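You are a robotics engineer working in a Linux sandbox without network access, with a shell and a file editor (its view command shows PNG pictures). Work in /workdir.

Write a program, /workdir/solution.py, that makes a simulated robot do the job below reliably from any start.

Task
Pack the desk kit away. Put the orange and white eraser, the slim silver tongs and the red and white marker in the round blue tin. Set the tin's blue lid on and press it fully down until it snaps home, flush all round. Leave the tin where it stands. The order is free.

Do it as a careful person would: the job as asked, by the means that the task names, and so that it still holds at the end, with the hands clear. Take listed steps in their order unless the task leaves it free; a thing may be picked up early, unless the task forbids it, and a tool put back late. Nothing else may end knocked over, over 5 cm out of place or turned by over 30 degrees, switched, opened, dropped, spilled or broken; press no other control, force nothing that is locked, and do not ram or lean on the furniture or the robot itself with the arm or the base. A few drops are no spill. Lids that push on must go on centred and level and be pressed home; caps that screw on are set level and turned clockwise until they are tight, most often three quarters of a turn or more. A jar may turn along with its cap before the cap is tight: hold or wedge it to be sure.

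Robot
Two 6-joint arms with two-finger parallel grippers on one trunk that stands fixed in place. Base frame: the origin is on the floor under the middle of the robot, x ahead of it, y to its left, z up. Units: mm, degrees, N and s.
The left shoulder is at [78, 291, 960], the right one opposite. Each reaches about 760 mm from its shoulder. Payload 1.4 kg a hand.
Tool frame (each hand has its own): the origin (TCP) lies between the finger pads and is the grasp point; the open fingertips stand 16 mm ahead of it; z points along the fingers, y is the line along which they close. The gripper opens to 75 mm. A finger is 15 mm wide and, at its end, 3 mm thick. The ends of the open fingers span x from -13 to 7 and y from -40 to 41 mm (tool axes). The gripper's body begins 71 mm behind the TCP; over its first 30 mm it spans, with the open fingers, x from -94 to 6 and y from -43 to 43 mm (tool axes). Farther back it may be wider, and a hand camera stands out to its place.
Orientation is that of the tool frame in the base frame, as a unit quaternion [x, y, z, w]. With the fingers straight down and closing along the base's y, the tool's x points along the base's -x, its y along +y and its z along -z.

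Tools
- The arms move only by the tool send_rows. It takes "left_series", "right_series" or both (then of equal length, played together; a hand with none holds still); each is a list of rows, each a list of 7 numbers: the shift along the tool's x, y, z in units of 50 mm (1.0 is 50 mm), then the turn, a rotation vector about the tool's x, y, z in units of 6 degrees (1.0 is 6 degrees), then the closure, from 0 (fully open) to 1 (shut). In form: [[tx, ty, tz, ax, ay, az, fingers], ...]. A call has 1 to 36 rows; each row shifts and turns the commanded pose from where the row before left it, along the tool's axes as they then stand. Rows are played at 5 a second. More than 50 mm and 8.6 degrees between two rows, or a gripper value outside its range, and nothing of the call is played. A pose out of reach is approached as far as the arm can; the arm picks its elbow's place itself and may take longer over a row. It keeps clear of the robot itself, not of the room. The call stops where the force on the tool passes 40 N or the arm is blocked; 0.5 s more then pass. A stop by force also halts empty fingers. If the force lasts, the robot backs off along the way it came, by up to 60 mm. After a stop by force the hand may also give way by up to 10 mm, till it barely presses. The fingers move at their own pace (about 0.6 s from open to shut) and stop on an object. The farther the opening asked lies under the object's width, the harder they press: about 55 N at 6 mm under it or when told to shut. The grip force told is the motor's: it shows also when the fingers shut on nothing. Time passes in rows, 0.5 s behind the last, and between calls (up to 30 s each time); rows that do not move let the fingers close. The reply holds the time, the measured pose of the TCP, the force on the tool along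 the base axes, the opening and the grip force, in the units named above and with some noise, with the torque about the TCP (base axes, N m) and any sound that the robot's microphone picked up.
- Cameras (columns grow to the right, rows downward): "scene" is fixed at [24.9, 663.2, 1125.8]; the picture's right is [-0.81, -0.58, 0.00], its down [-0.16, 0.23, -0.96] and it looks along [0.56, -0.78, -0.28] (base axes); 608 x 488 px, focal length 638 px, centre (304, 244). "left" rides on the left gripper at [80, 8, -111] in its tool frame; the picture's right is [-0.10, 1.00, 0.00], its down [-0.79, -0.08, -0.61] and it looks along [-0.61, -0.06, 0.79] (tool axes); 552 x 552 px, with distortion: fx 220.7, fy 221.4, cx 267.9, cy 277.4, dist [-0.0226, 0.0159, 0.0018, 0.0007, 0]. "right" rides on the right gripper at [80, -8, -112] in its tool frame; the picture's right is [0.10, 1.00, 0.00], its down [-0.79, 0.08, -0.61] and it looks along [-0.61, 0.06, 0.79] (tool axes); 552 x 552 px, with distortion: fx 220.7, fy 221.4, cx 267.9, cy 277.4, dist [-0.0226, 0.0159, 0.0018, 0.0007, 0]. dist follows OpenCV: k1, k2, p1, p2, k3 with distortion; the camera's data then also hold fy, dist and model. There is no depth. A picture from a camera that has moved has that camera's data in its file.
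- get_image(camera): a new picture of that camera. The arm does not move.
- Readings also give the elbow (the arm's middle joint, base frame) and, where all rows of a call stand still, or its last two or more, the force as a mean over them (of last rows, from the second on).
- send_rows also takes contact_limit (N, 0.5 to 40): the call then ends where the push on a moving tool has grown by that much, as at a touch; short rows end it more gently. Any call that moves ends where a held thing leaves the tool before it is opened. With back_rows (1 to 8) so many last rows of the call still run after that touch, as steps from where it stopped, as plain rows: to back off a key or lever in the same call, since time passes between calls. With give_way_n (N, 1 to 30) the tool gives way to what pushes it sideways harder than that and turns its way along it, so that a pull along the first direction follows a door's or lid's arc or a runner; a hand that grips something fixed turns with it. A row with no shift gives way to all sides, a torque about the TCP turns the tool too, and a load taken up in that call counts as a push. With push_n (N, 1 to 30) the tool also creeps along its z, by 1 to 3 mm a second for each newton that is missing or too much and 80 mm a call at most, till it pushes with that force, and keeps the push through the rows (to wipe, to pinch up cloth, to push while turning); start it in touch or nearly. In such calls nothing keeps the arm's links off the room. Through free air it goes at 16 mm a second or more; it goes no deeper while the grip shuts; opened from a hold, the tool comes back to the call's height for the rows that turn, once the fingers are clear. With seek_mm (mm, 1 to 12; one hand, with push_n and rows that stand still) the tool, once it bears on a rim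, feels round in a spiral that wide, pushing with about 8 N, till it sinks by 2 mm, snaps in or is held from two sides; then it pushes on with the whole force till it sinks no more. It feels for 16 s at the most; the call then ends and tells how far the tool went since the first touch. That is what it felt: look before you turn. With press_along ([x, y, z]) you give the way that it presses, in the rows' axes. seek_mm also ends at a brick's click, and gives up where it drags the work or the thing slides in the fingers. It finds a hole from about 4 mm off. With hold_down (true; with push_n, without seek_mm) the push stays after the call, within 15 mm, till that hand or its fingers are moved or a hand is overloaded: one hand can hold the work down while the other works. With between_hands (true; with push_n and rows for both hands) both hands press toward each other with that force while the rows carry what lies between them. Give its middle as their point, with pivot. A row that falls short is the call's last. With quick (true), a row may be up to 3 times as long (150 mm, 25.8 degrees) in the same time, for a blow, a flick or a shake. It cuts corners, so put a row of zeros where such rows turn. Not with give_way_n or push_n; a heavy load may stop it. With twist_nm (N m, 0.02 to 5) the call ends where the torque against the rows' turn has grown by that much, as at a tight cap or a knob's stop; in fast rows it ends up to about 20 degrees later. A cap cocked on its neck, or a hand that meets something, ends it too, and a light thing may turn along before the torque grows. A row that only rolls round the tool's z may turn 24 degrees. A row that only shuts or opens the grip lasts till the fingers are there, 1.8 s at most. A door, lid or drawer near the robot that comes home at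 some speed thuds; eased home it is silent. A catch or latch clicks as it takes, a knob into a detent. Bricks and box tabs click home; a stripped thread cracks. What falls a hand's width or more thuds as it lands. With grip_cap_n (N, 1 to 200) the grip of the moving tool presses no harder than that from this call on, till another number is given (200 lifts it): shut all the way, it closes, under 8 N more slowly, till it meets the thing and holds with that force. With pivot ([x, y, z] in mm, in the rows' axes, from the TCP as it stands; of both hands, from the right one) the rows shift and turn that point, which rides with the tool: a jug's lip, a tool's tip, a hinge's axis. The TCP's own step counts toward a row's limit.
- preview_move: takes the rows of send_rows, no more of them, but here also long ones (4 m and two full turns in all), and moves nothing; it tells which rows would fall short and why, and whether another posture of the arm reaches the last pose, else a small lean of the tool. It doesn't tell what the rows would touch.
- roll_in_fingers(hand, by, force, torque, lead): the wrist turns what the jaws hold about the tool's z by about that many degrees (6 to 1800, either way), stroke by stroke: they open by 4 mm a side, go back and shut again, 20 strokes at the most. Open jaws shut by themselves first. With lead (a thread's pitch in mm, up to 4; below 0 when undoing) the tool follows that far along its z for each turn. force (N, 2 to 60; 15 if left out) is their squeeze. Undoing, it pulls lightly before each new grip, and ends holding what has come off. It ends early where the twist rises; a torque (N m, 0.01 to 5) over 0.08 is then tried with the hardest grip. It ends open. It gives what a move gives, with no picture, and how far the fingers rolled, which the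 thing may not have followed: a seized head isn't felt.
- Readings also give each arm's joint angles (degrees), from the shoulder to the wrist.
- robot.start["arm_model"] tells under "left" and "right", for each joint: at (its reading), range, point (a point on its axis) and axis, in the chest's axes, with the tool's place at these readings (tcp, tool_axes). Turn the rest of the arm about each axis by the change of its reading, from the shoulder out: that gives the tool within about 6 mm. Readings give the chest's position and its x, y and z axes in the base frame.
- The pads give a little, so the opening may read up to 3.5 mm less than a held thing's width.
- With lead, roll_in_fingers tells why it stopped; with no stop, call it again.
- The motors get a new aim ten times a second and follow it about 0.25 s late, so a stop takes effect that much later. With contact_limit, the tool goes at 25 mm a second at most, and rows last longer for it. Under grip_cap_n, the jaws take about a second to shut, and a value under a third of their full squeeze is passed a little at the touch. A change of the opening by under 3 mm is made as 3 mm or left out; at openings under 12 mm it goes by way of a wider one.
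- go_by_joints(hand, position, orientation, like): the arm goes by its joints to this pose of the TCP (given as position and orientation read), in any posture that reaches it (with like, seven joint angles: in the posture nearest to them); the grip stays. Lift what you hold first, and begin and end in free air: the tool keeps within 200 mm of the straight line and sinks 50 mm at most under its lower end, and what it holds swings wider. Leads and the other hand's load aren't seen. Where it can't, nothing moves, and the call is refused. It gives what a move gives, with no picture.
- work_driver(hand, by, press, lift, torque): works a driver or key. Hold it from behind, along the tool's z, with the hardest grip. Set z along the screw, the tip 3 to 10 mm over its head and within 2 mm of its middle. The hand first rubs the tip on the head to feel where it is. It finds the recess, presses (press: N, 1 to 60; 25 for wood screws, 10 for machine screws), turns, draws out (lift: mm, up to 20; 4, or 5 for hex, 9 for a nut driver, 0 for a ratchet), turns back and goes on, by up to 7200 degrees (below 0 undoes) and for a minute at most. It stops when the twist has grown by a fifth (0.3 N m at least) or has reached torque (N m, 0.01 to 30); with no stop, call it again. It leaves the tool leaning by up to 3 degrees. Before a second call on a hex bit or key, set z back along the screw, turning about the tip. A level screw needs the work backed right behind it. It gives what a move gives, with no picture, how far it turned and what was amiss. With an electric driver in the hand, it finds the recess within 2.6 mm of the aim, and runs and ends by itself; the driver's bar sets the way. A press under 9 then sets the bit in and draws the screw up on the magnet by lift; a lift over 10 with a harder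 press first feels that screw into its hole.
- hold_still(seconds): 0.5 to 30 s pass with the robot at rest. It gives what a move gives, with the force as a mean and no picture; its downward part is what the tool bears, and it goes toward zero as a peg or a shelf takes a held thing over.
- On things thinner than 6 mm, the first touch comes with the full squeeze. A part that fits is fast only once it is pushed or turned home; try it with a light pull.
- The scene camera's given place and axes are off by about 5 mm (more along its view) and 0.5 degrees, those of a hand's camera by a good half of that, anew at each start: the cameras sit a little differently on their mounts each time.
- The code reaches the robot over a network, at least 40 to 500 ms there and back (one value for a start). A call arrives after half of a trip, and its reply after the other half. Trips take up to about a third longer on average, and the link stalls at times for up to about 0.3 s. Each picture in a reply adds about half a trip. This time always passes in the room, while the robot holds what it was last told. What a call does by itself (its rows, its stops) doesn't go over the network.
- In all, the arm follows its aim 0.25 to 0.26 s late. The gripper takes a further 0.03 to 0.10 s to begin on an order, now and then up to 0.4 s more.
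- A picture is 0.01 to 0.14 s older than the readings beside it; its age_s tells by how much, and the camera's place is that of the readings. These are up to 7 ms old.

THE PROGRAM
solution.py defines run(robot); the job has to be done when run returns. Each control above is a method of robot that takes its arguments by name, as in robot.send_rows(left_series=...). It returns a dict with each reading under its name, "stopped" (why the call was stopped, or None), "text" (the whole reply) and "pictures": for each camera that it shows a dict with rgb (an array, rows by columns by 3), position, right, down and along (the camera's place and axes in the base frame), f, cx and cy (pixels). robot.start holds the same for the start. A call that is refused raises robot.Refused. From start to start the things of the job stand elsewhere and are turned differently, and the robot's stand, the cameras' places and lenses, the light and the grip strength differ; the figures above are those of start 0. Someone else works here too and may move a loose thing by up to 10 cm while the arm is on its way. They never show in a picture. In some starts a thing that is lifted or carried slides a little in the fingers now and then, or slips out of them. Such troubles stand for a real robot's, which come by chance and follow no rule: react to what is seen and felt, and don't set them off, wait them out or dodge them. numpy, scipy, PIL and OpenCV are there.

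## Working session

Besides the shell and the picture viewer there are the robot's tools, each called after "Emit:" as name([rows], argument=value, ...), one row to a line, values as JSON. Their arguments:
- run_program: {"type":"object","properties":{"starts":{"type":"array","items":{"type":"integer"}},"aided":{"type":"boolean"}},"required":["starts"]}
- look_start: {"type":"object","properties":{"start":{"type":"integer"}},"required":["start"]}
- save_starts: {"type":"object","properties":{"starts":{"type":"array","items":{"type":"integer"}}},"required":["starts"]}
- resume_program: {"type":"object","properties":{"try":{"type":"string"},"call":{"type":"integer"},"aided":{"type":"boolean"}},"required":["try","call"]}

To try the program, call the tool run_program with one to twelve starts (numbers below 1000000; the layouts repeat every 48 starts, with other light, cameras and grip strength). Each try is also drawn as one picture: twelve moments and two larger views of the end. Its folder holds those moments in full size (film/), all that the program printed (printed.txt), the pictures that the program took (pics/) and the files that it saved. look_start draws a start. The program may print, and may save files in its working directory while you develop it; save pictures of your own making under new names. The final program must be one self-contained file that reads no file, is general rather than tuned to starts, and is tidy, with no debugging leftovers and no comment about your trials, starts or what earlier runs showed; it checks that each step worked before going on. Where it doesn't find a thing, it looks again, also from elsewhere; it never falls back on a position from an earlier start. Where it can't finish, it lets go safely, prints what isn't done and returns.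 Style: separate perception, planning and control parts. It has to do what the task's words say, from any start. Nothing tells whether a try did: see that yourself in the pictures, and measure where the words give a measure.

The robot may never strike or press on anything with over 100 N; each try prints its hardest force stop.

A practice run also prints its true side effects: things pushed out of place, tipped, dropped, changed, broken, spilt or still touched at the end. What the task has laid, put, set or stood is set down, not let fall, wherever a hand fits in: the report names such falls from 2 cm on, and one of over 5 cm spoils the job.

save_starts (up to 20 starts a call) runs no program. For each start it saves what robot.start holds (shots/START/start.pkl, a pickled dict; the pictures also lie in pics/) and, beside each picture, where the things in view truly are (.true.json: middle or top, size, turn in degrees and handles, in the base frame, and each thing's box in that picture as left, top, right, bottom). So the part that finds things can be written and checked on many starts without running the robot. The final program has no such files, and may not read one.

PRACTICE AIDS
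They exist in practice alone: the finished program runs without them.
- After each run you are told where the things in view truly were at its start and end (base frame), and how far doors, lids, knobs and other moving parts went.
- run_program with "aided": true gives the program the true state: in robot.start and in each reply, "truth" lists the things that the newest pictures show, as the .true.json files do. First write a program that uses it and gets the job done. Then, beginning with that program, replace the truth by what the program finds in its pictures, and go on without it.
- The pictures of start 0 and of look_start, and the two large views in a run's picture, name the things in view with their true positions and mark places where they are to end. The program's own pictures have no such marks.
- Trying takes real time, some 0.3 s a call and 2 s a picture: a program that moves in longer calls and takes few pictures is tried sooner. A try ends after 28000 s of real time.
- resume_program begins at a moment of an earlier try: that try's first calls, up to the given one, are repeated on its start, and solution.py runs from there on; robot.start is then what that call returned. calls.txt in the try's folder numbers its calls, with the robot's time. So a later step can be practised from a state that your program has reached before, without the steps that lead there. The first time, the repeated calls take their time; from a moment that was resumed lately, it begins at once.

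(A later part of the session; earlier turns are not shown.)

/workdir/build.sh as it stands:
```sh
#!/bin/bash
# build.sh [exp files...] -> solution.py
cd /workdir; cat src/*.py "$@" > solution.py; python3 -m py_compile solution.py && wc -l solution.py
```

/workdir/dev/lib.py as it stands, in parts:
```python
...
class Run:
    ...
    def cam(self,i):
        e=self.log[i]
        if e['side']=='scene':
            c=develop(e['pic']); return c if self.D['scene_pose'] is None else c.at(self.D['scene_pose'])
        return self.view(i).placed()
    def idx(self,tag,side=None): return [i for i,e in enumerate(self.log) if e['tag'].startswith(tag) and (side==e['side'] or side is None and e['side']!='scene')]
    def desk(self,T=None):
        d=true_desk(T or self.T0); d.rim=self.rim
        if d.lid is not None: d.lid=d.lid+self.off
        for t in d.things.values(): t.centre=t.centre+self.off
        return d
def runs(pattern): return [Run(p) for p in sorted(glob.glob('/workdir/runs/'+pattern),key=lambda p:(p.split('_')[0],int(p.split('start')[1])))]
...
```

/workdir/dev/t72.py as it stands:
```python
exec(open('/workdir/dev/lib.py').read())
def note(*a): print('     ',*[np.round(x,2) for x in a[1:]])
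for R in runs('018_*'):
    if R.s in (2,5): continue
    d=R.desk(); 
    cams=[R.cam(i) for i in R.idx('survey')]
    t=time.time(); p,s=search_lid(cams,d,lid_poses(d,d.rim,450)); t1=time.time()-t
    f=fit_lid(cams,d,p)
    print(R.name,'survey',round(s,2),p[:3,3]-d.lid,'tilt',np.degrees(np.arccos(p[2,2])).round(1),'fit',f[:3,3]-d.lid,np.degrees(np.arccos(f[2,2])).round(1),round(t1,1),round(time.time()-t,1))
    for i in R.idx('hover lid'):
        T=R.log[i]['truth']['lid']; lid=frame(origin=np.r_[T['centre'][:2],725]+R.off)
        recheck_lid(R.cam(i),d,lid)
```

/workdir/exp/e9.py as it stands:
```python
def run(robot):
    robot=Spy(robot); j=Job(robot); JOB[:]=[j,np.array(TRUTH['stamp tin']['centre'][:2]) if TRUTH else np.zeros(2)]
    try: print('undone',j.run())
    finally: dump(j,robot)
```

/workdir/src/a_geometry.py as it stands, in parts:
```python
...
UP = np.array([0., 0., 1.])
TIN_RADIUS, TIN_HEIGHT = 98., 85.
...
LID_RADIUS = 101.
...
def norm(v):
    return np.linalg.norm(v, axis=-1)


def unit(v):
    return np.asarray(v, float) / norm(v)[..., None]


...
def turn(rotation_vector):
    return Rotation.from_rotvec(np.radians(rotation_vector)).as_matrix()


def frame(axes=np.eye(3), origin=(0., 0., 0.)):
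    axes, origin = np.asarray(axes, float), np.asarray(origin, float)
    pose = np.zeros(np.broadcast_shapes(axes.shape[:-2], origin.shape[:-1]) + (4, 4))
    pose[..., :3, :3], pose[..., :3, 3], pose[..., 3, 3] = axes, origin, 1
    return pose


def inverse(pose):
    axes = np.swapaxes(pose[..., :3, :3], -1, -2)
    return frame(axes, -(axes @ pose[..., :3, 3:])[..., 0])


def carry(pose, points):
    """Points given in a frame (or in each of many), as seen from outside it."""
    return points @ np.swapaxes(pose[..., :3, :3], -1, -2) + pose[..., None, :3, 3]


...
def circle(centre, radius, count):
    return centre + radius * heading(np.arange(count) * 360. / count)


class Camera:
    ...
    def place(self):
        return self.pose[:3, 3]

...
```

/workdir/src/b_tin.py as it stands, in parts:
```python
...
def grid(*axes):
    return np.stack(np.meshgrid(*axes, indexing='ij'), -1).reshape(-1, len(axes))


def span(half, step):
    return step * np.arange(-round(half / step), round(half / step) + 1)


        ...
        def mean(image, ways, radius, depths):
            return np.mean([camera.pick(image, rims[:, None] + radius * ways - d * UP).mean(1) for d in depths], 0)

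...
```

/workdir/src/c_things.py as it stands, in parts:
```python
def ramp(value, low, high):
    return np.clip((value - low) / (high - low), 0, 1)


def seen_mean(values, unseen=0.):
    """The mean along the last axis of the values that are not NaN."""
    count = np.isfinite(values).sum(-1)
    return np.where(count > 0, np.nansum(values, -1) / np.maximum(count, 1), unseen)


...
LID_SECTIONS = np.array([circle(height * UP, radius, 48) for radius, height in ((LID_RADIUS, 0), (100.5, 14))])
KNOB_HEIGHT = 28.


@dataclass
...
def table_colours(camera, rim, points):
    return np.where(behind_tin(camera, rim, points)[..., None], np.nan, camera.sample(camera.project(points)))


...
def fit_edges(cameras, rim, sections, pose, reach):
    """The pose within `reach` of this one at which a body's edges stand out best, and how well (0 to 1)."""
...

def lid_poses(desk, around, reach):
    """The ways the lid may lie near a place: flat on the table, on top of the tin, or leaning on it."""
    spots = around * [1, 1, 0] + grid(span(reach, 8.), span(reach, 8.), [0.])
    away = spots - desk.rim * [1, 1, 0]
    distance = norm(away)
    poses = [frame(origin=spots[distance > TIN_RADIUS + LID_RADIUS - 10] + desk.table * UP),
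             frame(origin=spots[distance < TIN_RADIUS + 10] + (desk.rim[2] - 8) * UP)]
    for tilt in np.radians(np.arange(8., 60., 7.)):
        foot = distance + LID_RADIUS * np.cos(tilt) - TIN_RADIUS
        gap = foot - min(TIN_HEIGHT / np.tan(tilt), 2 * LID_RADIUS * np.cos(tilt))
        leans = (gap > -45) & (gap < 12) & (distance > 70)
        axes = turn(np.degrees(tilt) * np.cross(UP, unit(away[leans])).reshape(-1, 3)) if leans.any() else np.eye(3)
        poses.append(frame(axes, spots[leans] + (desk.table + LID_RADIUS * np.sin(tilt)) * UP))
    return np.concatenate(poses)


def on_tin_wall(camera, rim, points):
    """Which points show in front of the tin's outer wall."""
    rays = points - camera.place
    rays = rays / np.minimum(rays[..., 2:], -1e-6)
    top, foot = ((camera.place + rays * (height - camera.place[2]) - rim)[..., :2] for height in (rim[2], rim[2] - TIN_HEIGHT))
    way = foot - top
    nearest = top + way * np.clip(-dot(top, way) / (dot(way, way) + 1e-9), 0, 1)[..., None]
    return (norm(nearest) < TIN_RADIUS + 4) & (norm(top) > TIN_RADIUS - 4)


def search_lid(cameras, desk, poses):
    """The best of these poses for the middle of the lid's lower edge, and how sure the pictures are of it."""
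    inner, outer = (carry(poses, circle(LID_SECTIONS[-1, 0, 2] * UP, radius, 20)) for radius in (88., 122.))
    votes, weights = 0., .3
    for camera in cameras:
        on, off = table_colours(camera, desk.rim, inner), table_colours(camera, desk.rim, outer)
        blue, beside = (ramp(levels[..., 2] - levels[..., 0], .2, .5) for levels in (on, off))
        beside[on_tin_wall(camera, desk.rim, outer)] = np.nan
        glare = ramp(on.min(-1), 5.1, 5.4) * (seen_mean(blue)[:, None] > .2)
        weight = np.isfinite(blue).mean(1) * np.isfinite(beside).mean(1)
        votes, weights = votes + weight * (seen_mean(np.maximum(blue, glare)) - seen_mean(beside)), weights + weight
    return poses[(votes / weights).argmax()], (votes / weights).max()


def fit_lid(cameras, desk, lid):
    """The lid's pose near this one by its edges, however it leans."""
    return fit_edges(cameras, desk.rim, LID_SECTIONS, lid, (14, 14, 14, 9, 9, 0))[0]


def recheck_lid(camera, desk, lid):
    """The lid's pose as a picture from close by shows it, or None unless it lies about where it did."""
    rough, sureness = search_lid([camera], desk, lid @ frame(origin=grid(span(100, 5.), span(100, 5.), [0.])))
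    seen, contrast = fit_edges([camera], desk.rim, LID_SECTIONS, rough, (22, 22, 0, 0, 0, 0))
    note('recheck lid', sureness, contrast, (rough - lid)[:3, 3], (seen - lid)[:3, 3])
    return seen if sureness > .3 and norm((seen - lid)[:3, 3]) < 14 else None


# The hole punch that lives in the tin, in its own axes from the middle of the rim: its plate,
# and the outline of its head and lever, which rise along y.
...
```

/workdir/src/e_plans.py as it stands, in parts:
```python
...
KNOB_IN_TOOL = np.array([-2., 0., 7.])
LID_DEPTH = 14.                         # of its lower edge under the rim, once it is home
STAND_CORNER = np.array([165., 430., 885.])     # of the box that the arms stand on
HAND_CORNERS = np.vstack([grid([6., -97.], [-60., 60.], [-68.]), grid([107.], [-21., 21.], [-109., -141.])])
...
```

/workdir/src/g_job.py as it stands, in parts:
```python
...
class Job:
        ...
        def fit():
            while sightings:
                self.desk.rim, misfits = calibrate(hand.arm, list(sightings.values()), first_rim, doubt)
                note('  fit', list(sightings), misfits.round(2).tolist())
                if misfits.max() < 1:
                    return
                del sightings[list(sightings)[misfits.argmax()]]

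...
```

Emit:
run_program(starts=[50,83,89], aided=true)

```text
start 50: the program ran to its end; ended at 337 s after 258 calls; force stops 0; side effects: none; picture: runs/022_start50/film.png
truly, at the start (base frame, mm): eraser middle [428.0, -22.0, 731.0], turned 123.0 degrees; stamp tin middle [570.0, 25.0, 767.0], turned 180.0 degrees; stamp tongs middle [474.0, 175.0, 726.0], turned 69.0 degrees; marker pen middle [652.0, 208.0, 734.0], turned 8.0 degrees; lid middle [520.0, -215.0, 742.0], turned 180.0 degrees; stamp tongs leg middle [484.0, 171.0, 731.0], turned to -0.0 degrees (shut 0.0, open 4.0); hole punch lever middle [590.0, 35.0, 787.0], turned to -0.0 degrees (shut 0.0, open 16.0); hole punch middle [590.0, 25.0, 748.0], turned 180.0 degrees
truly, at the end (base frame, mm): eraser middle [428.0, -22.0, 731.0], turned 123.0 degrees; stamp tin middle [570.0, 25.0, 767.0], turned -180.0 degrees; stamp tongs middle [474.0, 175.0, 726.0], turned 69.0 degrees; marker pen middle [652.0, 208.0, 734.0], turned 8.0 degrees; lid middle [570.0, 25.0, 813.0], turned -156.0 degrees; stamp tongs leg middle [484.0, 171.0, 731.0], turned to -0.0 degrees (shut 0.0, open 4.0); rubber stamp middle [770.0, -175.0, 764.0], turned 180.0 degrees
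truly, parts that move: stamp tongs leg turns from 0 (shut) to 4 (open) degrees: -0 at the start, -0 to -0 on the way, -0 at the end; hole punch lever turns from 0 (shut) to 16 (open) degrees: -0 at the start, -0 to -0 on the way, -0 at the end
True

start 83: the program ran to its end; ended at 351 s after 231 calls; force stops 0; side effects: none; picture: runs/022_start83/film.png
truly, at the start (base frame, mm): eraser middle [510.0, -171.0, 731.0], turned -148.0 degrees; stamp tin middle [709.0, 0.0, 767.0], turned 180.0 degrees; stamp tongs middle [632.0, 273.0, 726.0], turned 95.0 degrees; marker pen middle [707.0, 164.0, 734.0], turned -147.0 degrees; lid middle [659.0, -240.0, 742.0], turned 180.0 degrees
truly, at the end (base frame, mm): eraser middle [510.0, -171.0, 731.0], turned -148.0 degrees; stamp tin middle [711.0, -1.0, 767.0], turned -180.0 degrees; stamp tongs middle [632.0, 273.0, 726.0], turned 95.0 degrees; marker pen middle [707.0, 164.0, 734.0], turned -147.0 degrees; lid middle [711.0, -1.0, 813.0], turned -127.0 degrees; rubber stamp middle [909.0, -200.0, 764.0], turned 180.0 degrees; stamp tongs leg middle [642.0, 274.0, 731.0], turned to -0.0 degrees (shut 0.0, open 4.0)
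truly, parts that move: hole punch lever turns from 0 (shut) to 16 (open) degrees: -0 at the start, -0 to -0 on the way, -0 at the end; stamp tongs leg turns from 0 (shut) to 4 (open) degrees: -0 at the start, -0 to -0 on the way, -0 at the end
True

start 89: the program ran to its end; ended at 372 s after 226 calls; force stops 0; side effects: none; picture: runs/022_start89/film.png
truly, at the start (base frame, mm): eraser middle [497.0, -103.0, 731.0], turned 76.0 degrees; stamp tin middle [704.0, 0.0, 767.0], turned 180.0 degrees; stamp tongs middle [549.0, 103.0, 726.0], turned -17.0 degrees; marker pen middle [629.0, 254.0, 734.0], turned 24.0 degrees; lid middle [654.0, -240.0, 742.0], turned 180.0 degrees; stamp tongs leg middle [546.0, 93.0, 731.0], turned to -0.0 degrees (shut 0.0, open 4.0)
truly, at the end (base frame, mm): eraser middle [497.0, -103.0, 731.0], turned 76.0 degrees; stamp tin middle [705.0, 0.0, 767.0], turned -180.0 degrees; stamp tongs middle [549.0, 103.0, 726.0], turned -17.0 degrees; marker pen middle [629.0, 254.0, 734.0], turned 24.0 degrees; lid middle [705.0, 0.0, 813.0], turned -121.0 degrees; stamp tongs leg middle [546.0, 93.0, 731.0], turned to -0.0 degrees (shut 0.0, open 4.0); rubber stamp middle [904.0, -200.0, 764.0], turned 180.0 degrees
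truly, parts that move: stamp tongs leg turns from 0 (shut) to 4 (open) degrees: -0 at the start, -0 to -0 on the way, -0 at the end; hole punch lever turns from 0 (shut) to 16 (open) degrees: -0 at the start, -0 to -0 on the way, -0 at the end
True
```

```bash
cd /workdir && for s in 50 83 89; do echo == $s; grep -v "  fit" runs/022_start$s/log.txt | sed -e 's/true-model(out,left,up)//' | cut -c1-170; done
```

```text
== 50
[34 #26] cal right [576.5  20.1 810. ] [ 0.7 -2.7  0.4]
[73 #52] cal left [576.5  20.1 810. ] [-1.3 -2.9  3. ]
[90 #64] locate lid 0.84 [ 518.5 -219.9  725. ]
[90 #64]    lid seen locate lid true-seen [-1.1  1.2 -1.5] tilt 0 seen tilt 0.73 z [725.0, 759.0] rel tin [ -50. -240.]
[90 #64] lid plan right 0.19 38.79
[96 #68] recheck lid 0.67 0.58 [ 5.  -5.   0.1] [0.5 0.9 0. ]
[96 #68]    lid seen hover lid true-seen [-1.6  0.3 -1.5] tilt 0 seen tilt 0.73 z [725.0, 759.0] rel tin [ -50. -240.]
[102 #73] shut 19.9 [-1.9 -0.4 -1.4]
[104 #75]    truth held lid  [-1.   0.5 -1.4] tilt 0 model tilt 0.74 z [768.0, 802.0] rel tin [ -49. -240.] tin moved [0. 0.]
[104 #76] tin [0.2 0.4 0. ]
[108 #78] DROP at [-23.9 -38.4  61.2]
[124 #91] locate lid 0.71 [576.6   5.7 802. ]
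[124 #91]    lid seen locate lid true-seen [-15.3 -37.4  -5.9] tilt 11 seen tilt 3.47 z [777.0, 864.0] rel tin [-27. -48.]
[124 #91] lid plan left 0.12 35.49
[137 #97] recheck lid 0.45 0.3 [-15.  -34.9   2.1] [-19.1 -35.3   2.1]
[146 #106] locate lid 0.66 [556.9 -15.5 802. ]
[146 #106]    lid seen locate lid true-seen [ 0.8 -0.7 -2.1] tilt 11 seen tilt 11.28 z [777.0, 864.0] rel tin [-27. -48.]
[146 #106] lid plan left 0.14 35.69
[151 #110] recheck lid 0.64 0.54 [4.9 4.9 1.3] [0. 0. 0.]
[151 #110]    lid seen hover lid true-seen [ 0.8 -0.8 -2.1] tilt 11 seen tilt 11.28 z [777.0, 864.0] rel tin [-27. -48.]
[157 #114] shut 20.0 [-2.1  1.3 -1.7]
[159 #116]    truth held lid  [ 2.6  0.3 -2.2] tilt 11 model tilt 11.41 z [818.0, 905.0] rel tin [-26. -47.] tin moved [0. 0.]
[159 #117] tin [-0.1  0.1  0. ]
[161 #119] DROP at [-24.8 -67.4  64. ]
[183 #134] locate lid 0.75 [527.7 -95.3 773.9]
[183 #134]    lid seen locate lid true-seen [-0.4  0.3 -0.7] tilt 30 seen tilt 30.58 z [704.0, 877.0] rel tin [ -43. -128.]
[183 #134] lid plan right 0.19 62.82
[190 #138] recheck lid 0.62 0.58 [ 4.9 -0.2  1. ] [-0.4 -0.8 -0.5]
[190 #138]    lid seen hover lid true-seen [ 0.   1.1 -0.1] tilt 30 seen tilt 30.58 z [704.0, 877.0] rel tin [ -43. -128.]
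[196 #142] shut 20.0 [-2.2 -0.7 -3.5]
[198 #144]    truth held lid  [ 2.6  0.1 -0.5] tilt 31 model tilt 30.87 z [748.0, 924.0] rel tin [ -41. -126.] tin moved [0. 0.]
[198 #145] tin [-0.1 -0.1  0. ]
[200 #146]    !! ['stopped in row 4 (right hand): the held thing left the tool; the commanded pose is now the measured one']
[200 #146] TROUBLE it slipped out of the fingers
[215 #159] locate lid 0.78 [519.6 -92.5 773.9]
[215 #159]    lid seen locate lid true-seen [-0.2  0.6 -0.8] tilt 31 seen tilt 31.64 z [703.0, 881.0] rel tin [ -50. -119.]
[215 #159] lid plan right 0.21 66.16
[221 #163] recheck lid 0.62 0.57 [4.6 4.1 3.5] [-0.7  0.2 -0.1]
[221 #163]    lid seen hover lid true-seen [ 0.5  0.3 -0.7] tilt 31 seen tilt 31.64 z [703.0, 881.0] rel tin [ -50. -119.]
[229 #169] shut 19.8 [ 1.1  0.1 -2.2]
[231 #171]    truth held lid  [ -1.9   3.8 -41.4] tilt 28 model tilt 31.0 z [711.0, 877.0] rel tin [ -57. -116.] tin moved [0. 0.]
[231 #172] tin [-0.6 -0.2  0. ]
[232 #173]    !! ['stopped in row 1 (right hand): the held thing left the tool; the commanded pose is now the measured one']
[232 #173] TROUBLE it slipped out of the fingers
[247 #186] locate lid 0.78 [518.1 -84.7 773.9]
[247 #186]    lid seen locate lid true-seen [-0.2  0.4 -1.4] tilt 31 seen tilt 31.34 z [703.0, 880.0] rel tin [ -58. -117.]
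[247 #186] lid plan right 0.19 64.93
[253 #190] recheck lid 0.62 0.57 [-4.2 -8.6 -5.8] [-0.6  0.1 -0.1]
[253 #190]    lid seen hover lid true-seen [ 0.4  0.3 -1.2] tilt 31 seen tilt 31.34 z [703.0, 880.0] rel tin [ -58. -117.]
[260 #195] shut 19.9 [-0.1 -0.5 -2. ]
[262 #197]    truth held lid  [ 2.3 -1.  -0.6] tilt 31 model tilt 30.79 z [745.0, 920.0] rel tin [ -58. -117.] tin moved [0. 0.]
[262 #198] tin [0.  0.2 0. ]
[266 #200] DROP at [ -47.8 -117.4   55.7]
[280 #213] locate lid 0.75 [536.6 -89.3 784.3]
[280 #213]    lid seen locate lid true-seen [-0.5  0.4 -0.7] tilt 32 seen tilt 32.44 z [703.0, 883.0] rel tin [ -44. -119.]
[280 #213] lid plan right 0.33 67.82
[287 #217] recheck lid 0.61 0.59 [-0.4  8.7  4.8] [0.6 0.2 0.3]
[287 #217]    lid seen hover lid true-seen [-1.   0.2 -1. ] tilt 32 seen tilt 32.44 z [703.0, 883.0] rel tin [ -44. -119.]
[294 #222] shut 20.0 [-1.3 -0.9 -3.6]
[296 #224]    truth held lid  [ 1.8 -0.6 -0.4] tilt 32 model tilt 32.0 z [746.0, 927.0] rel tin [ -44. -118.] tin moved [0. 0.]
[296 #225] tin [0.1 0.1 0. ]
[301 #230]    truth near lid  [ 0.6 -0.5 -0.7] tilt 4 model tilt 3.75 z [812.0, 862.0] rel tin [-7. -4.] tin moved [0. 0.]
[303 #231] hook [-0.8 -0.9 -1.4]
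[304 #232] hook [-0.3 -0.6  0.2]
[305 #233] hook [2.6 0.6 2.7]
[307 #235] level [2.8 0.2 3.3]
[308 #236] level [2.1 0.9 0.4]
[309 #237] level [ 1.   0.4 -3.4]
[309 #238]    truth level lid  [ 0.5 -0.6  0.1] tilt 0 model tilt 0.38 z [797.0, 831.0] rel tin [1. 0.] tin moved [0. 0.]
[314 #242] press 4 False [  0.5  -1.8 -21.1]
[315 #243]    !! ['heard: snap']
[316 #244] press 7 True [  1.6  -1.8 -19.4]
[336 #258] locate lid 0.8 [576.5  20.1 802. ]
[336 #258]    lid seen locate lid true-seen [ 0.1  0.  -2. ] tilt 0 seen tilt 0.84 z [796.0, 830.0] rel tin [0. 0.]
== 83
[34 #26] cal right [731.1 -18.2 806.9] [ 0.6 -0.3 -0.7]
[72 #52] cal left [731.1 -18.2 806.9] [6.3 0.2 0.4]
[91 #64] locate lid 0.86 [ 665.1 -258.2  721.9]
[91 #64]    lid seen locate lid true-seen [ 3.   1.6 -1.3] tilt 0 seen tilt 0.74 z [725.0, 759.0] rel tin [ -50. -240.]
[91 #64] lid plan right 4.14 53.36
[96 #68] recheck lid 0.57 0.59 [-5.   5.  -0.1] [-0.4 -1.1 -0. ]
[96 #68]    lid seen hover lid true-seen [ 3.5  2.7 -1.3] tilt 0 seen tilt 0.74 z [725.0, 759.0] rel tin [ -50. -240.]
[103 #73] shut 19.8 [-2.9 -0.7 -1.6]
[104 #75]    truth held lid  [ 3.6  1.4 -2.5] tilt 1 model tilt 0.15 z [762.0, 798.0] rel tin [ -54. -240.] tin moved [0. 0.]
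[104 #76] tin [0.3 0.1 0. ]
[108 #78] DROP at [-33.8 -74.4  69.4]
[122 #91] locate lid 0.83 [ 673.2 -116.6  781.2]
[122 #91]    lid seen locate lid true-seen [ 2.3 -0.3 -1.6] tilt 34 seen tilt 33.29 z [702.0, 889.0] rel tin [ -51. -111.]
[122 #91] lid plan left 2.33 65.99
[137 #97] recheck lid 0.35 0.46 [4.4 4.1 3.7] [ 0.  -3.1 -1.8]
[137 #97]    lid seen hover lid true-seen [2.3 2.9 0.2] tilt 34 seen tilt 33.29 z [702.0, 889.0] rel tin [ -51. -111.]
[142 #101] shut 19.9 [-1.1  1.5  0.6]
[144 #103]    truth held lid  [ 0.2  3.1 -1.6] tilt 34 model tilt 33.48 z [733.0, 919.0] rel tin [ -53. -111.] tin moved [0. 0.]
[144 #104] tin [-0.  0.  0.]
[148 #106] DROP at [-15.3 -11.7  58.6]
[170 #121] locate lid 0.61 [683.8 -29.9 798.9]
[170 #121]    lid seen locate lid true-seen [19.7  7.1 -9.1] tilt 8 seen tilt 5.38 z [790.0, 856.0] rel tin [-10. -15.]
[170 #121] lid plan left 1.03 63.09
[185 #127] recheck lid 0.25 0.28 [-25.   -9.9  -1.8] [-8.9 -0.6 -0.4]
[202 #138] locate lid 0.66 [742.  -14.9 798.9]
[202 #138]    lid seen locate lid true-seen [-1.1 -1.7 -0.8] tilt 8 seen tilt 7.57 z [790.0, 856.0] rel tin [-10. -15.]
[202 #138] lid plan left 1.03 65.57
[217 #144] recheck lid 0.43 0.41 [-10.    0.   -0.8] [-0.5 -3.7 -0.4]
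[217 #144]    lid seen hover lid true-seen [-0.6  2.  -0.3] tilt 8 seen tilt 7.57 z [790.0, 856.0] rel tin [-10. -15.]
[223 #148] shut 19.8 [-1.   0.4 -0.7]
[225 #150]    truth held lid  [-2.3  1.7 -1.9] tilt 7 model tilt 7.42 z [825.0, 891.0] rel tin [-11. -14.] tin moved [0. 0.]
[225 #151] tin None
[228 #153] DROP at [ -42.  -102.2   60.4]
[251 #168] locate lid 0.8 [ 681.1 -128.4  781.2]
[251 #168]    lid seen locate lid true-seen [ 2.4 -0.1 -2.1] tilt 32 seen tilt 31.93 z [707.0, 879.0] rel tin [ -43. -120.]
[251 #168] lid plan left 2.06 69.04
[267 #174] recheck lid 0.27 0.42 [ 4.  12.9  8.3] [-2.2 -2.3 -1.9]
[285 #185] locate lid 0.83 [ 681.7 -122.1  781.2]
[285 #185]    lid seen locate lid true-seen [ 2.5 -0.2 -2.2] tilt 32 seen tilt 32.04 z [707.0, 879.0] rel tin [ -43. -120.]
[285 #185] lid plan left 2.06 69.14
[301 #191] recheck lid 0.26 0.42 [-0.9 13.2  7.1] [-3.  -2.7 -2.3]
[301 #191]    lid seen hover lid true-seen [ 2.5 -0.2 -2.2] tilt 32 seen tilt 32.04 z [707.0, 879.0] rel tin [ -43. -120.]
[308 #196] shut 19.8 [0.3 1.5 2.1]
[310 #198]    truth held lid  [ 2.3  3.3 -2.3] tilt 33 model tilt 32.46 z [735.0, 909.0] rel tin [ -45. -118.] tin moved [0. 0.]
[310 #199] tin [0.4 0.  0. ]
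[315 #203]    truth near lid  [ 0.8  2.  -2.3] tilt 4 model tilt 4.28 z [814.0, 862.0] rel tin [-6.  6.] tin moved [0. 0.]
[317 #204] hook [-1.2 -1.6 -4.8]
[318 #205] hook [ 0.1  0.4 -4.4]
[319 #206] hook [ 3.2 -0.1  3.9]
[321 #208] level [ 2.9 -0.3  2.6]
[322 #209] level [ 1.   1.2 -1.2]
[323 #210] level [ 0.2  1.8 -4.1]
[323 #211]    truth level lid  [-1.   0.7 -0.7] tilt 0 model tilt 0.08 z [797.0, 831.0] rel tin [ 1. -1.] tin moved [ 2. -1.]
[327 #215] press 4 False [  4.1   0.1 -13.5]
[328 #216]    !! ['heard: snap', 'stopped in row 1 (left hand): the arm was blocked (hand on something outside); the commanded pose is now the measured one']
[329 #217] press 7 True [  2.9   0.4 -17.1]
[351 #231] locate lid 0.67 [707.1 -26.2 798.9]
[351 #231]    lid seen locate lid true-seen [ 5.5  2.6 -4.7] tilt 0 seen tilt 1.15 z [796.0, 830.0] rel tin [0. 0.]
== 89
[40 #26] cal right [707.8  -1.4 810.4] [-5.4 -0.8  6.9]
[85 #52] cal left [707.8  -1.4 810.4] [-0.4  0.1  2.5]
[106 #64] locate lid 0.82 [ 649.8 -233.4  725.4]
[106 #64]    lid seen locate lid true-seen [ 1.4  1.1 -0.7] tilt 0 seen tilt 0.26 z [725.0, 759.0] rel tin [ -50. -240.]
[106 #64] lid plan right 2.87 52.86
[113 #68] recheck lid 0.6 0.68 [  0. -10.   0.] [ 0.7 -1.2  0. ]
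[113 #68]    lid seen hover lid true-seen [ 0.7  2.3 -0.7] tilt 0 seen tilt 0.26 z [725.0, 759.0] rel tin [ -50. -240.]
[121 #73] shut 19.7 [-2.3 -0.4 -1.4]
[123 #75]    truth held lid  [ 1.5  2.8 -0.2] tilt 0 model tilt 0.43 z [767.0, 802.0] rel tin [ -49. -239.] tin moved [0. 0.]
[123 #76] tin [0.1 0.2 0. ]
[127 #78] DROP at [ -24.  -143.7   68.6]
[144 #91] locate lid 0.87 [ 683.8 -137.   774.3]
[144 #91]    lid seen locate lid true-seen [ 1.6  0.5 -1.2] tilt 29 seen tilt 28.67 z [708.0, 870.0] rel tin [ -14. -142.]
[144 #91] lid plan right 1.53 71.05
[151 #95] recheck lid 0.41 0.48 [ 5.1 -4.4 -2.1] [ 0.6 -1.5 -0.8]
[151 #95]    lid seen hover lid true-seen [ 1.   1.9 -0.5] tilt 29 seen tilt 28.67 z [708.0, 870.0] rel tin [ -14. -142.]
[158 #99] shut 20.0 [-1.9 -1.  -0.9]
[160 #101]    truth held lid  [ 1.2  2.5 -0.8] tilt 30 model tilt 28.84 z [749.0, 911.0] rel tin [ -15. -139.] tin moved [0. 0.]
[160 #102] tin [-0.1  0.1  0. ]
[164 #104] DROP at [-26.8 -62.4  58.1]
[181 #117] locate lid 0.6 [721.  -15.8 802.4]
[181 #117]    lid seen locate lid true-seen [-55.  -68.6  -8.1] tilt 13 seen tilt 6.71 z [772.0, 863.0] rel tin [-27. -68.]
[181 #117] lid plan left 1.6 66.26
[196 #123] recheck lid 0.2 0.23 [-74.5 -54.8   9.8] [-76.8 -75.   10.5]
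[217 #134] locate lid 0.62 [717.8 -33.2 802.4]
[217 #134]    lid seen locate lid true-seen [-16.3 -14.6   4.7] tilt 13 seen tilt 12.0 z [772.0, 863.0] rel tin [-27. -68.]
[217 #134] lid plan left 1.19 64.52
[233 #140] recheck lid 0.32 0.35 [ -4.6 -24.6  -4.8] [-14.  -14.1  -4.2]
[254 #151] locate lid 0.61 [699.1 -51.9 802.4]
[254 #151]    lid seen locate lid true-seen [ 0.  -0.2 -1.1] tilt 13 seen tilt 12.46 z [772.0, 863.0] rel tin [-27. -68.]
[254 #151] lid plan right 1.83 79.09
[262 #155] recheck lid 0.31 0.4 [ 9.7 19.5  4.8] [2.6 0.6 0.3]
[262 #155]    lid seen hover lid true-seen [-2.6 -0.8 -1.5] tilt 13 seen tilt 12.46 z [772.0, 863.0] rel tin [-27. -68.]
[269 #159] shut 20.0 [-0.9 -0.5  0.1]
[271 #161]    truth held lid  [-3.1 -0.2 -1.5] tilt 13 model tilt 12.68 z [813.0, 905.0] rel tin [-27. -69.] tin moved [0. 0.]
[271 #162] tin [-0.1  0.2  0. ]
[275 #164] DROP at [-55.1 -95.7  60.6]
[292 #177] locate lid 0.83 [652.7 -89.  784.7]
[292 #177]    lid seen locate lid true-seen [ 0.9 -0.4 -1.1] tilt 34 seen tilt 33.73 z [706.0, 884.0] rel tin [ -58. -108.]
[292 #177] lid plan left 2.39 61.23
[308 #183] recheck lid 0.37 0.37 [-12.8 -16.6 -13.7] [-0.  -2.3 -1.4]
[308 #183]    lid seen hover lid true-seen [0.9 1.9 0.3] tilt 34 seen tilt 33.73 z [706.0, 884.0] rel tin [ -58. -108.]
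[319 #190] shut 19.7 [-1.2  1.9 -0.8]
[321 #192]    truth held lid  [ 0.9  1.9 -0.9] tilt 34 model tilt 33.68 z [741.0, 921.0] rel tin [ -58. -108.] tin moved [0. 0.]
[321 #193] tin [-0.1  0.2  0. ]
[329 #198]    truth near lid  [ 0.2  1.2 -1.5] tilt 4 model tilt 4.05 z [813.0, 862.0] rel tin [-7.  5.] tin moved [0. 0.]
[331 #199] hook [-1.2  0.6 -3.5]
[332 #200] hook [-0.2  1.   0.1]
[334 #201] hook [ 2.5 -0.6  3.8]
[336 #203] level [ 2.3 -0.3  3.2]
[337 #204] level [ 2.5  0.1 -0.2]
[338 #205] level [ 0.9  1.1 -3.7]
[338 #206]    truth level lid  [-0.5 -0.  -0.3] tilt 0 model tilt 0.71 z [797.0, 831.0] rel tin [ 0. -1.] tin moved [1. 0.]
[344 #210] press 4 False [  3.2  -0.1 -16.3]
[345 #211]    !! ['heard: snap']
[346 #212] press 7 True [  4.2  -0.8 -13.1]
[372 #226] locate lid 0.75 [691.8  -9.4 802.4]
[372 #226]    lid seen locate lid true-seen [-0.3 -1.2 -2.2] tilt 0 seen tilt 0.12 z [796.0, 830.0] rel tin [0. 0.]
```

```bash
cd /workdir && python3 - <<'E'
p='src/c_things.py'; s=open(p).read()
a=s.index('def lid_poses'); b=s.index('def on_tin_wall')
s=s[:a]+'''def lid_poses(desk, around, reach):
    """The ways the lid may lie near a place: home, across the rim, flat on the table, or leaning on the tin."""
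    away = (around - desk.rim) * [1, 1, 0] + grid(span(reach, 7.), span(reach, 7.), [0.]) + 1e-6
    distance = norm(away)

    def poses(where, tilt, height):
        tilt, height = (np.broadcast_to(value, where.shape)[where, None] for value in (tilt, height))
        return frame(turn(np.degrees(tilt) * np.cross(UP, unit(away[where]))), desk.rim + away[where] + height * UP)

    across = np.arctan2(LID_DEPTH - 1, TIN_RADIUS - distance / 2)
    ways = [frame(origin=desk.rim - LID_DEPTH * UP)[None],
            poses(distance < TIN_RADIUS + 10, across, -np.sin(across) * distance / 2),
            poses(distance > TIN_RADIUS + LID_RADIUS - 10, 0., -TIN_HEIGHT)]
    for tilt in np.radians(np.arange(8., 60., 7.)):
        foot = distance + LID_RADIUS * np.cos(tilt) - TIN_RADIUS
        gap = foot - min(TIN_HEIGHT / np.tan(tilt), 2 * LID_RADIUS * np.cos(tilt))
        ways.append(poses((gap > -45) & (gap < 12) & (distance > 70), tilt, LID_RADIUS * np.sin(tilt) - TIN_HEIGHT))
    return np.concatenate(ways)


'''+s[b:]
a=s.index('def search_lid'); b=s.index('def fit_lid')
s=s[:a]+'''def search_lid(cameras, desk, poses):
    """The best of these poses for the middle of the lid's lower edge, and how sure the pictures are of it."""
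    probes = carry(poses, np.vstack([circle(LID_DEPTH * UP, radius, 20) for radius in (75., 92., 116., 130.)]))
    votes, weights = 0., .3
    for camera in cameras:
        levels = table_colours(camera, desk.rim, probes)
        blue = ramp(levels[..., 2] - levels[..., 0], .2, .5)
        glare = ramp(levels[:, :40].min(-1), 5.1, 5.4) * (seen_mean(blue[:, :40])[:, None] > .2)
        blue[:, :40] = np.maximum(blue[:, :40], glare)
        weights = weights + np.isfinite(blue).mean(1)
        blue[on_tin_wall(camera, desk.rim, probes)] = np.nan
        votes = votes + np.nansum(2 * blue[:, :40] - 1, 1) / 40 - np.nansum(blue[:, 40:], 1) / 40
    return poses[(votes / weights).argmax()], (votes / weights).max()


'''+s[b:]
s=s.replace("KNOB_HEIGHT = 28.\n","KNOB_HEIGHT = 28.\nLID_DEPTH = 14.                         # of its lower edge under the rim, once it is home\n")
open(p,'w').write(s)
p='src/e_plans.py'; s=open(p).read()
s=s.replace("LID_DEPTH = 14.                         # of its lower edge under the rim, once it is home\n","")
open(p,'w').write(s)
E
cat > dev/t75.py <<'E'
exec(open('/workdir/dev/lib.py').read())
def note(*a): print('       hover',*[np.round(x,2) for x in a[1:]])
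def tl(p): return np.degrees(np.arccos(min(1,p[2,2]))).round(1)
for R in runs(sys.argv[1]):
    d=R.desk(); print(R.name)
    I=R.idx('locate lid'); last=None
    for i in range(len(R.log)):
        e=R.log[i]
        if 'lid' in e and e['tag']=='locate lid':
            cams=[R.cam(k) for k in range(i-2,i+1)]; T=e['known']['lid']; c=np.array(T['centre'])+R.rim-np.r_[e['known']['stamp tin']['centre'][:2],810]
            t=time.time(); p,s=search_lid(cams,d,lid_poses(d,c,220)); t1=time.time()-t; f=fit_lid(cams,d,p); last=f
            print('  rel',(c-R.rim),T['tilt'],'| s',round(s,2),p[:3,3]+17*p[:3,2]-c,tl(p),'| fit',f[:3,3]+17*f[:3,2]-c,tl(f),round(t1,1),round(time.time()-t,1))
        elif e['tag']=='hover lid' and last is not None and e['side']!='scene':
            recheck_lid(R.cam(i),d,last)
E
python3 dev/t75.py '022_*'; python3 dev/t72.py
```

```text
022_start50
  rel [ -50. -240.  -68.] 0 | s 0.78 [-7.  0.  0.] 0.0 | fit [ 1.1 -1.1  1.5] 0.7 1.2 2.4
       hover 0.84 0.58 [-0.  5.  0.] [-0.3  0.1 -0. ]
  rel [-27. -48.  10.] 11 | s 0.56 [5.7 4.4 2.9] 9.8 | fit [0.6 1.2 1.3] 10.9 1.7 2.9
       hover 0.58 0.53 [-5.   5.   0.3] [-0.7 -1.8 -0.4]
  rel [-27. -48.  10.] 11 | s 0.55 [5.7 4.4 2.9] 9.8 | fit [-0.8  0.7  2. ] 11.4 1.7 2.9
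       hover 0.64 0.54 [-5.   0.1 -0.5] [-0.1  0.  -0. ]
  rel [ -43. -128.  -19.] 30 | s 0.64 [-2.9  6.3 -2.2] 29.0 | fit [ 0.3 -0.3  0.7] 30.5 1.4 2.6
       hover 0.6 0.58 [-4.7 -4.2 -3.3] [-0.3 -0.9 -0.6]
  rel [ -50. -119.  -18.] 31 | s 0.61 [-3.4 -0.5 -3.2] 29.0 | fit [ 0.3 -0.5  0.7] 31.5 1.5 2.7
       hover 0.57 0.57 [-5.1  4.8  1.2] [-0.8  0.3 -0.1]
  rel [ -58. -117.  -19.] 31 | s 0.56 [-4.   6.8 -2.2] 29.0 | fit [ 0.1 -0.3  1.6] 31.2 1.5 2.5
       hover 0.63 0.57 [-4.5 -4.2 -3.5] [-0.5  0.1 -0.1]
  rel [ -44. -119.  -17.] 32 | s 0.55 [-3.7 -2.3  5.1] 36.0 | fit [ 0.6 -0.4  0.7] 32.4 1.6 2.7
       hover 0.66 0.59 [-5.1  4.8  1.2] [0.5 0.3 0.3]
  rel [0. 0. 3.] 0 | s 0.76 [0. 0. 0.] 0.0 | fit [-0.2 -0.   2. ] 0.8 1.8 3.1
022_start83
  rel [ -50. -240.  -68.] 0 | s 0.78 [-7. -7.  0.] 0.0 | fit [-3.  -1.6  1.2] 0.7 1.2 2.4
       hover 0.69 0.58 [-5.  -0.  -0.1] [-0.5 -1.2 -0. ]
  rel [ -51. -111.  -15.] 34 | s 0.63 [-4.7  5.2  3.1] 36.0 | fit [-2.1  0.3  1.5] 33.3 1.5 2.3
       hover 0.12 0.25 [-78.7  22.5 -10.1] [-51.   11.9  -8.1]
  rel [-10. -15.  13.] 8 | s 0.64 [ 6.5 -2.4  2.7] 8.2 | fit [-0.8  1.3  1.8] 7.4 1.3 2.0
       hover 0.22 0.13 [-69.8  35.4  -1.9] [-41.3  32.4   0.1]
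  rel [-10. -15.  13.] 8 | s 0.69 [ 6.5 -2.4  2.7] 8.2 | fit [-1.8  0.6  2.1] 7.1 1.8 2.7
       hover 0.22 0.19 [-99.7  30.6  -4.3] [-101.3   12.8   -6.2]
  rel [ -43. -120.  -17.] 32 | s 0.62 [-11.   -2.1   5.1] 36.0 | fit [-2.5  0.1  2.1] 32.0 1.5 2.6
       hover -0.04 0.24 [-99.4  46.3  -1.9] [-70.9  29.2  -3.5]
  rel [ -43. -120.  -17.] 32 | s 0.64 [-11.   -2.1   5.1] 36.0 | fit [-2.5  0.2  2.1] 32.1 1.2 1.8
       hover -0.03 0.27 [-98.8  37.5  -6.7] [-75.5  13.1 -13.9]
  rel [0. 0. 3.] 0 | s 0.63 [0. 0. 0.] 0.0 | fit [1.7 0.3 1.7] 0.3 1.3 1.8
022_start89
  rel [ -50. -240.  -68.] 0 | s 0.79 [-7. -7.  0.] 0.0 | fit [-1.4 -1.   0.6] 0.3 0.8 1.6
       hover 0.77 0.68 [-5. -0. -0.] [ 0.4 -1.4  0. ]
  rel [ -14. -142.  -21.] 29 | s 0.75 [-8.3 -1.1 -0.2] 29.0 | fit [-1.5 -0.5  1.2] 28.7 1.1 2.0
       hover 0.28 0.14 [-83.5 -60.6 -38.4] [-79.7 -38.9 -26.4]
  rel [-27. -68.   8.] 13 | s 0.64 [ 6.  -3.3  1.4] 11.7 | fit [0.1 0.2 0.8] 12.5 1.6 2.2
       hover 0.01 0.34 [-85.   40.1   1.2] [-80.3  52.9   4.2]
  rel [-27. -68.   8.] 13 | s 0.68 [13.3  3.8  2.7] 11.0 | fit [0.2 0.2 1.3] 12.5 1.7 2.8
       hover 0.07 0.22 [-89.8  10.8  -5.1] [-61.3  12.9  -2.4]
  rel [-27. -68.   8.] 13 | s 0.67 [6.  3.9 2.5] 11.2 | fit [-0.   0.2  1.1] 12.5 1.8 2.9
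       hover 0.1 0.15 [-79.4 -53.1 -17.4] [-51.4 -35.9 -11.6]
  rel [ -58. -108.  -15.] 34 | s 0.6 [-5.2  5.5  3.1] 36.0 | fit [-0.9  0.4  1.2] 33.6 1.6 2.9
       hover 0.23 0.37 [-18.5  -7.7  -9.9] [ 0.  -2.3 -1.4]
  rel [0. 0. 3.] 0 | s 0.73 [0. 0. 0.] 0.0 | fit [0.3 1.1 2. ] 0.2 1.4 2.1
018_start3 survey 0.66 [-6.  2.  0.] tilt 0.0 fit [-0.8 -1.8 -0.8] 1.7 7.0 8.4
      0.71 0.5 [  0. -10.   0.] [ 0.5 -0.7  0. ]
      0.71 0.51 [  0. -10.   0.] [ 0.6 -1.4  0. ]
018_start4 survey 0.48 [1. 9. 0.] tilt 0.0 fit [ 2.2 -0.6 -3.4] 3.9 7.0 8.6
      0.88 0.59 [ 5. -5.  0.] [ 1.6 -2.4  0. ]
018_start6 survey 0.73 [2. 2. 0.] tilt 0.0 fit [-1.1 -1.1  1.1] 0.5 7.0 8.8
      0.69 0.6 [ 0. -5.  0.] [0.1 0.2 0. ]
      0.7 0.58 [-5.  5.  0.] [0.1 0.  0. ]
      0.7 0.58 [ 0. -5.  0.] [ 0.2 -0.1  0. ]
018_start7 survey 0.37 [-6.  9.  0.] tilt 0.0 fit [ 1.8 -0.6 -0.7] 1.3 7.1 8.5
      0.83 0.53 [10.  5.  0.] [ 5.5 -1.4  0. ]
018_start20 survey 0.63 [1. 9. 0.] tilt 0.0 fit [ 0.7 -0.9 -0.5] 1.5 7.4 9.2
      0.85 0.59 [5. 5. 0.] [ 2.8 -2.   0. ]
018_start35 survey 0.77 [-6.  9.  0.] tilt 0.0 fit [-0.2  0.9  1.1] 0.5 7.3 8.9
      0.85 0.62 [0. 0. 0.] [ 1.1 -2.4  0. ]
018_start36 survey 0.49 [1. 2. 0.] tilt 0.0 fit [ 2.7 -0.2 -3.9] 3.1 7.3 9.0
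      0.73 0.58 [0. 5. 0.] [ 2.8 -1.9  0. ]
018_start40 survey 0.78 [-6.  9.  0.] tilt 0.0 fit [-3.8  1.   1.7] 1.5 5.7 6.9
      0.83 0.51 [ 0. -5.  0.] [-0.9 -2.6  0. ]
018_start41 survey 0.76 [-6.  9.  0.] tilt 0.0 fit [-2.3  0.9  2.5] 1.0 5.5 6.5
      0.67 0.51 [-5.  0.  0.] [ 1.8 -0.6  0. ]
018_start47 survey 0.7 [-6.  2.  0.] tilt 0.0 fit [ 3.  -1.4  1.3] 1.2 5.4 7.0
      0.31 0.19 [-65.  -5.   0.] [-43.3  22.9   0. ]
      0.29 0.16 [-45. -15.   0.] [-19.3 -13.8   0. ]
```

```bash
cd /workdir && python3 - <<'E'
p='src/c_things.py'; s=open(p).read()
s=s.replace("    away = (around - desk.rim) * [1, 1, 0] + grid(span(reach, 7.), span(reach, 7.), [0.]) + 1e-6\n","    steps = span(reach, max(7., reach / 36))\n    away = (around - desk.rim) * [1, 1, 0] + grid(steps, steps, [0.]) + 1e-6\n")
a=s.index('def search_lid'); b=s.index('# The hole punch that lives')
s=s[:a]+'''def search_lid(cameras, desk, poses):
    """The best of these poses for the middle of the lid's lower edge, and how sure the pictures are of it."""
    inner, outer = (np.vstack([circle(0., radius, 20) for radius in radii]) for radii in ((75., 92.), (114., 128.)))
    votes, weights = 0., .3
    for camera in cameras:
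        facing = carry(inverse(poses), camera.place[None]) @ outer.T > 0
        on = carry(poses, inner + LID_DEPTH * UP)
        off = carry(poses, outer) + np.where(facing, 0., 17.).transpose(0, 2, 1) * poses[:, None, :3, 2]
        levels, beside = table_colours(camera, desk.rim, on), table_colours(camera, desk.rim, off)
        blue, beside = (ramp(colours[..., 2] - colours[..., 0], .2, .5) for colours in (levels, beside))
        blue = np.maximum(blue, ramp(levels.min(-1), 5., 5.3) * (seen_mean(blue)[:, None] > .2))    # glare
        weights = weights + np.isfinite(blue + beside).mean(1)
        votes = votes + (np.nansum((1.5 * blue - .5) * ~on_tin_wall(camera, desk.rim, on), 1)
                         - np.nansum(beside * ~on_tin_wall(camera, desk.rim, off), 1)) / len(inner)
    return poses[(votes / weights).argmax()], (votes / weights).max()


def fit_lid(cameras, desk, lid):
    """The lid's pose near this one by its edges, however it leans."""
    return fit_edges(cameras, desk.rim, LID_SECTIONS, lid, (14, 14, 14, 9, 9, 0))[0]


def recheck_lid(camera, desk, lid):
    """The lid's pose as a picture from close by shows it, or None unless it lies about where it did."""
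    found, _ = search_lid([camera], desk, lid @ frame(origin=grid(span(100, 5.), span(100, 5.), [0.])))
    seen, contrast = max((fit_edges([camera], desk.rim, LID_SECTIONS, guess, (16, 16, 0, 0, 0, 0)) for guess in (lid, found)),
                         key=lambda fit: fit[1])
    note('recheck lid', contrast, (found - lid)[:3, 3], (seen - lid)[:3, 3])
    return seen if contrast > .34 and norm((seen - lid)[:3, 3]) < 12 else None


'''+s[b:]
open(p,'w').write(s)
E
python3 dev/t75.py '022_*'; python3 dev/t72.py
```

```text
022_start50
  rel [ -50. -240.  -68.] 0 | s 0.91 [-7.  0.  0.] 0.0 | fit [ 1.1 -1.1  1.5] 0.7 1.3 2.6
       hover 0.58 [-0.  5.  0.] [-0.2  0.  -0. ]
  rel [-27. -48.  10.] 11 | s 0.65 [5.7 4.4 2.9] 9.8 | fit [0.6 1.2 1.3] 10.9 1.9 3.2
       hover 0.53 [-10.   10.    0.7] [-0.8 -1.9 -0.4]
  rel [-27. -48.  10.] 11 | s 0.72 [-8.9  4.7  2. ] 10.3 | fit [-0.8  0.8  2.1] 11.2 1.8 3.2
       hover 0.54 [-5.   0.  -0.5] [-0.1 -0.  -0. ]
  rel [ -43. -128.  -19.] 30 | s 0.83 [-2.9  6.3 -2.2] 29.0 | fit [ 0.3 -0.3  0.7] 30.5 1.6 3.0
       hover 0.58 [-4.7 -4.2 -3.3] [-0.3 -0.9 -0.6]
  rel [ -50. -119.  -18.] 31 | s 0.75 [-3.4 -0.5 -3.2] 29.0 | fit [ 0.3 -0.5  0.7] 31.5 1.7 2.8
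       hover 0.57 [-5.1  4.8  1.2] [-0.8  0.3 -0.1]
  rel [ -58. -117.  -19.] 31 | s 0.69 [ 3.5 -0.5 -2.2] 29.0 | fit [ 0.1 -0.3  1.5] 31.1 1.5 2.7
       hover 0.57 [-0.3  4.4  2.3] [-0.6  0.1 -0.1]
  rel [ -44. -119.  -17.] 32 | s 0.69 [-3.  -0.7 -4.2] 29.0 | fit [ 0.4 -0.4  0.8] 32.5 1.7 2.9
       hover 0.59 [-4.8  0.4 -1.2] [0.6 0.2 0.3]
  rel [0. 0. 3.] 0 | s 0.89 [0. 0. 0.] 0.0 | fit [-0.2 -0.   2. ] 0.8 2.0 3.4
022_start83
  rel [ -50. -240.  -68.] 0 | s 0.85 [-14.   0.   0.] 0.0 | fit [-3.1 -1.6  1.3] 0.7 1.3 2.5
       hover 0.59 [-5.  -0.  -0.1] [-0.4 -1.1 -0. ]
  rel [ -51. -111.  -15.] 34 | s 0.7 [-4.7  5.2  3.1] 36.0 | fit [-2.1  0.3  1.5] 33.3 1.6 2.8
       hover 0.46 [ 2.8 25.8 15.9] [-0.  -3.2 -1.9]
  rel [-10. -15.  13.] 8 | s 0.76 [14.6 -2.3  2.7] 8.2 | fit [-0.8  1.3  1.8] 7.4 1.9 2.8
       hover 0.35 [25.1 74.3  9.6] [ 0.5 -3.5 -0.3]
  rel [-10. -15.  13.] 8 | s 0.78 [14.6 -2.3  2.7] 8.2 | fit [-2.   0.5  2.2] 7.0 1.8 2.7
       hover 0.34 [-94.4  95.5   2.4] [-0.2 -3.2 -0.3]
  rel [ -43. -120.  -17.] 32 | s 0.69 [-2.9 -0.7 -4.2] 29.0 | fit [-2.5  0.2  2.2] 31.9 1.5 2.6
       hover 0.42 [ 3.7 21.6 13.1] [-2.4 -2.4 -2. ]
  rel [ -43. -120.  -17.] 32 | s 0.7 [-11.   -2.1   5.1] 36.0 | fit [-2.5  0.2  2.1] 32.1 1.6 2.8
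       hover 0.41 [ 3.5 21.6 13.1] [-2.6 -2.4 -2.1]
  rel [0. 0. 3.] 0 | s 0.72 [0. 0. 0.] 0.0 | fit [1.7 0.3 1.7] 0.3 2.1 3.1
022_start89
  rel [ -50. -240.  -68.] 0 | s 0.88 [-7. -7.  0.] 0.0 | fit [-1.4 -1.   0.6] 0.3 1.4 2.8
       hover 0.68 [-5. -0. -0.] [ 0.4 -1.3  0. ]
  rel [ -14. -142.  -21.] 29 | s 0.79 [-8.3 -1.1 -0.2] 29.0 | fit [-1.5 -0.5  1.2] 28.7 1.9 3.2
       hover 0.46 [0. 0. 0.] [ 0.3 -1.6 -0.9]
  rel [-27. -68.   8.] 13 | s 0.72 [ 6.  -3.3  1.4] 11.7 | fit [0.1 0.2 0.8] 12.5 2.0 3.2
       hover 0.34 [-0.1 19.6  4. ] [ 2.6 -3.4 -0.5]
  rel [-27. -68.   8.] 13 | s 0.7 [13.3  3.8  2.7] 11.0 | fit [0.2 0.2 1.3] 12.5 2.3 3.7
       hover 0.38 [-34.9  10.2  -0.8] [-0.8 -2.6 -0.6]
  rel [-27. -68.   8.] 13 | s 0.73 [6.  3.9 2.5] 11.2 | fit [-0.   0.2  1.1] 12.5 2.4 3.5
       hover 0.4 [-64.3 -77.8 -21.2] [ 2.3 -0.1  0.2]
  rel [ -58. -108.  -15.] 34 | s 0.69 [-5.2  5.5  3.1] 36.0 | fit [-0.9  0.4  1.2] 33.6 2.2 4.0
       hover 0.38 [-0.4  4.3  2.5] [-0.1 -2.4 -1.5]
  rel [0. 0. 3.] 0 | s 0.8 [0. 0. 0.] 0.0 | fit [0.3 1.1 2. ] 0.2 2.1 3.2
018_start3 survey 0.84 [0.  2.5 0. ] tilt 0.0 fit [-0.8 -1.8 -0.7] 1.7 2.5 4.0
      0.5 [0. 5. 0.] [ 0.3 -1.1  0. ]
      0.51 [-5.  5.  0.] [ 0.8 -1.4  0. ]
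018_start4 survey 0.71 [0.  2.5 0. ] tilt 0.0 fit [ 2.2 -0.5 -3.6] 3.8 2.2 3.9
      0.59 [0. 0. 0.] [ 1.4 -2.3  0. ]
018_start6 survey 0.79 [ 5.  -2.5  0. ] tilt 0.0 fit [-1.1 -1.2  1.1] 0.5 2.3 4.2
      0.6 [ 0. -5.  0.] [0.  0.1 0. ]
      0.58 [ 0. -5.  0.] [0.1 0.1 0. ]
      0.58 [-5. -5.  0.] [ 0.3 -0.1  0. ]
018_start7 survey 0.62 [0.  2.5 0. ] tilt 0.0 fit [ 1.8 -0.6 -0.8] 1.3 2.3 3.8
      0.53 [10. -5.  0.] [ 5.4 -1.4  0. ]
018_start20 survey 0.86 [0.  2.5 0. ] tilt 0.0 fit [ 0.7 -1.  -0.6] 1.6 2.2 4.1
      0.59 [0. 0. 0.] [ 2.8 -2.   0. ]
018_start35 survey 0.84 [0.  2.5 0. ] tilt 0.0 fit [-0.2  0.9  1. ] 0.5 2.3 4.0
      0.62 [0. 5. 0.] [ 1.1 -2.4  0. ]
018_start36 survey 0.69 [0.  2.5 0. ] tilt 0.0 fit [ 2.8 -0.2 -3.8] 3.1 2.3 4.1
      0.58 [0. 5. 0.] [ 2.8 -1.7  0. ]
018_start40 survey 0.94 [-12.5   2.5   0. ] tilt 0.0 fit [-3.8  1.1  1.7] 1.5 2.4 4.0
      0.51 [ 0. -5.  0.] [-1.1 -2.7  0. ]
018_start41 survey 0.89 [-12.5   2.5   0. ] tilt 0.0 fit [-2.1  0.9  2.4] 0.9 2.3 4.0
      0.51 [0. 0. 0.] [ 1.9 -0.7  0. ]
018_start47 survey 0.77 [-12.5   2.5   0. ] tilt 0.0 fit [ 3.  -1.3  1.4] 1.3 2.3 4.2
      0.35 [-10.  -5.   0.] [7.7 1.8 0. ]
      0.38 [ -5. -10.   0.] [ 7.3 -0.4  0. ]
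```

```bash
cd /workdir && ./build.sh exp/log.py exp/e9.py
```

```text
1854 solution.py
```

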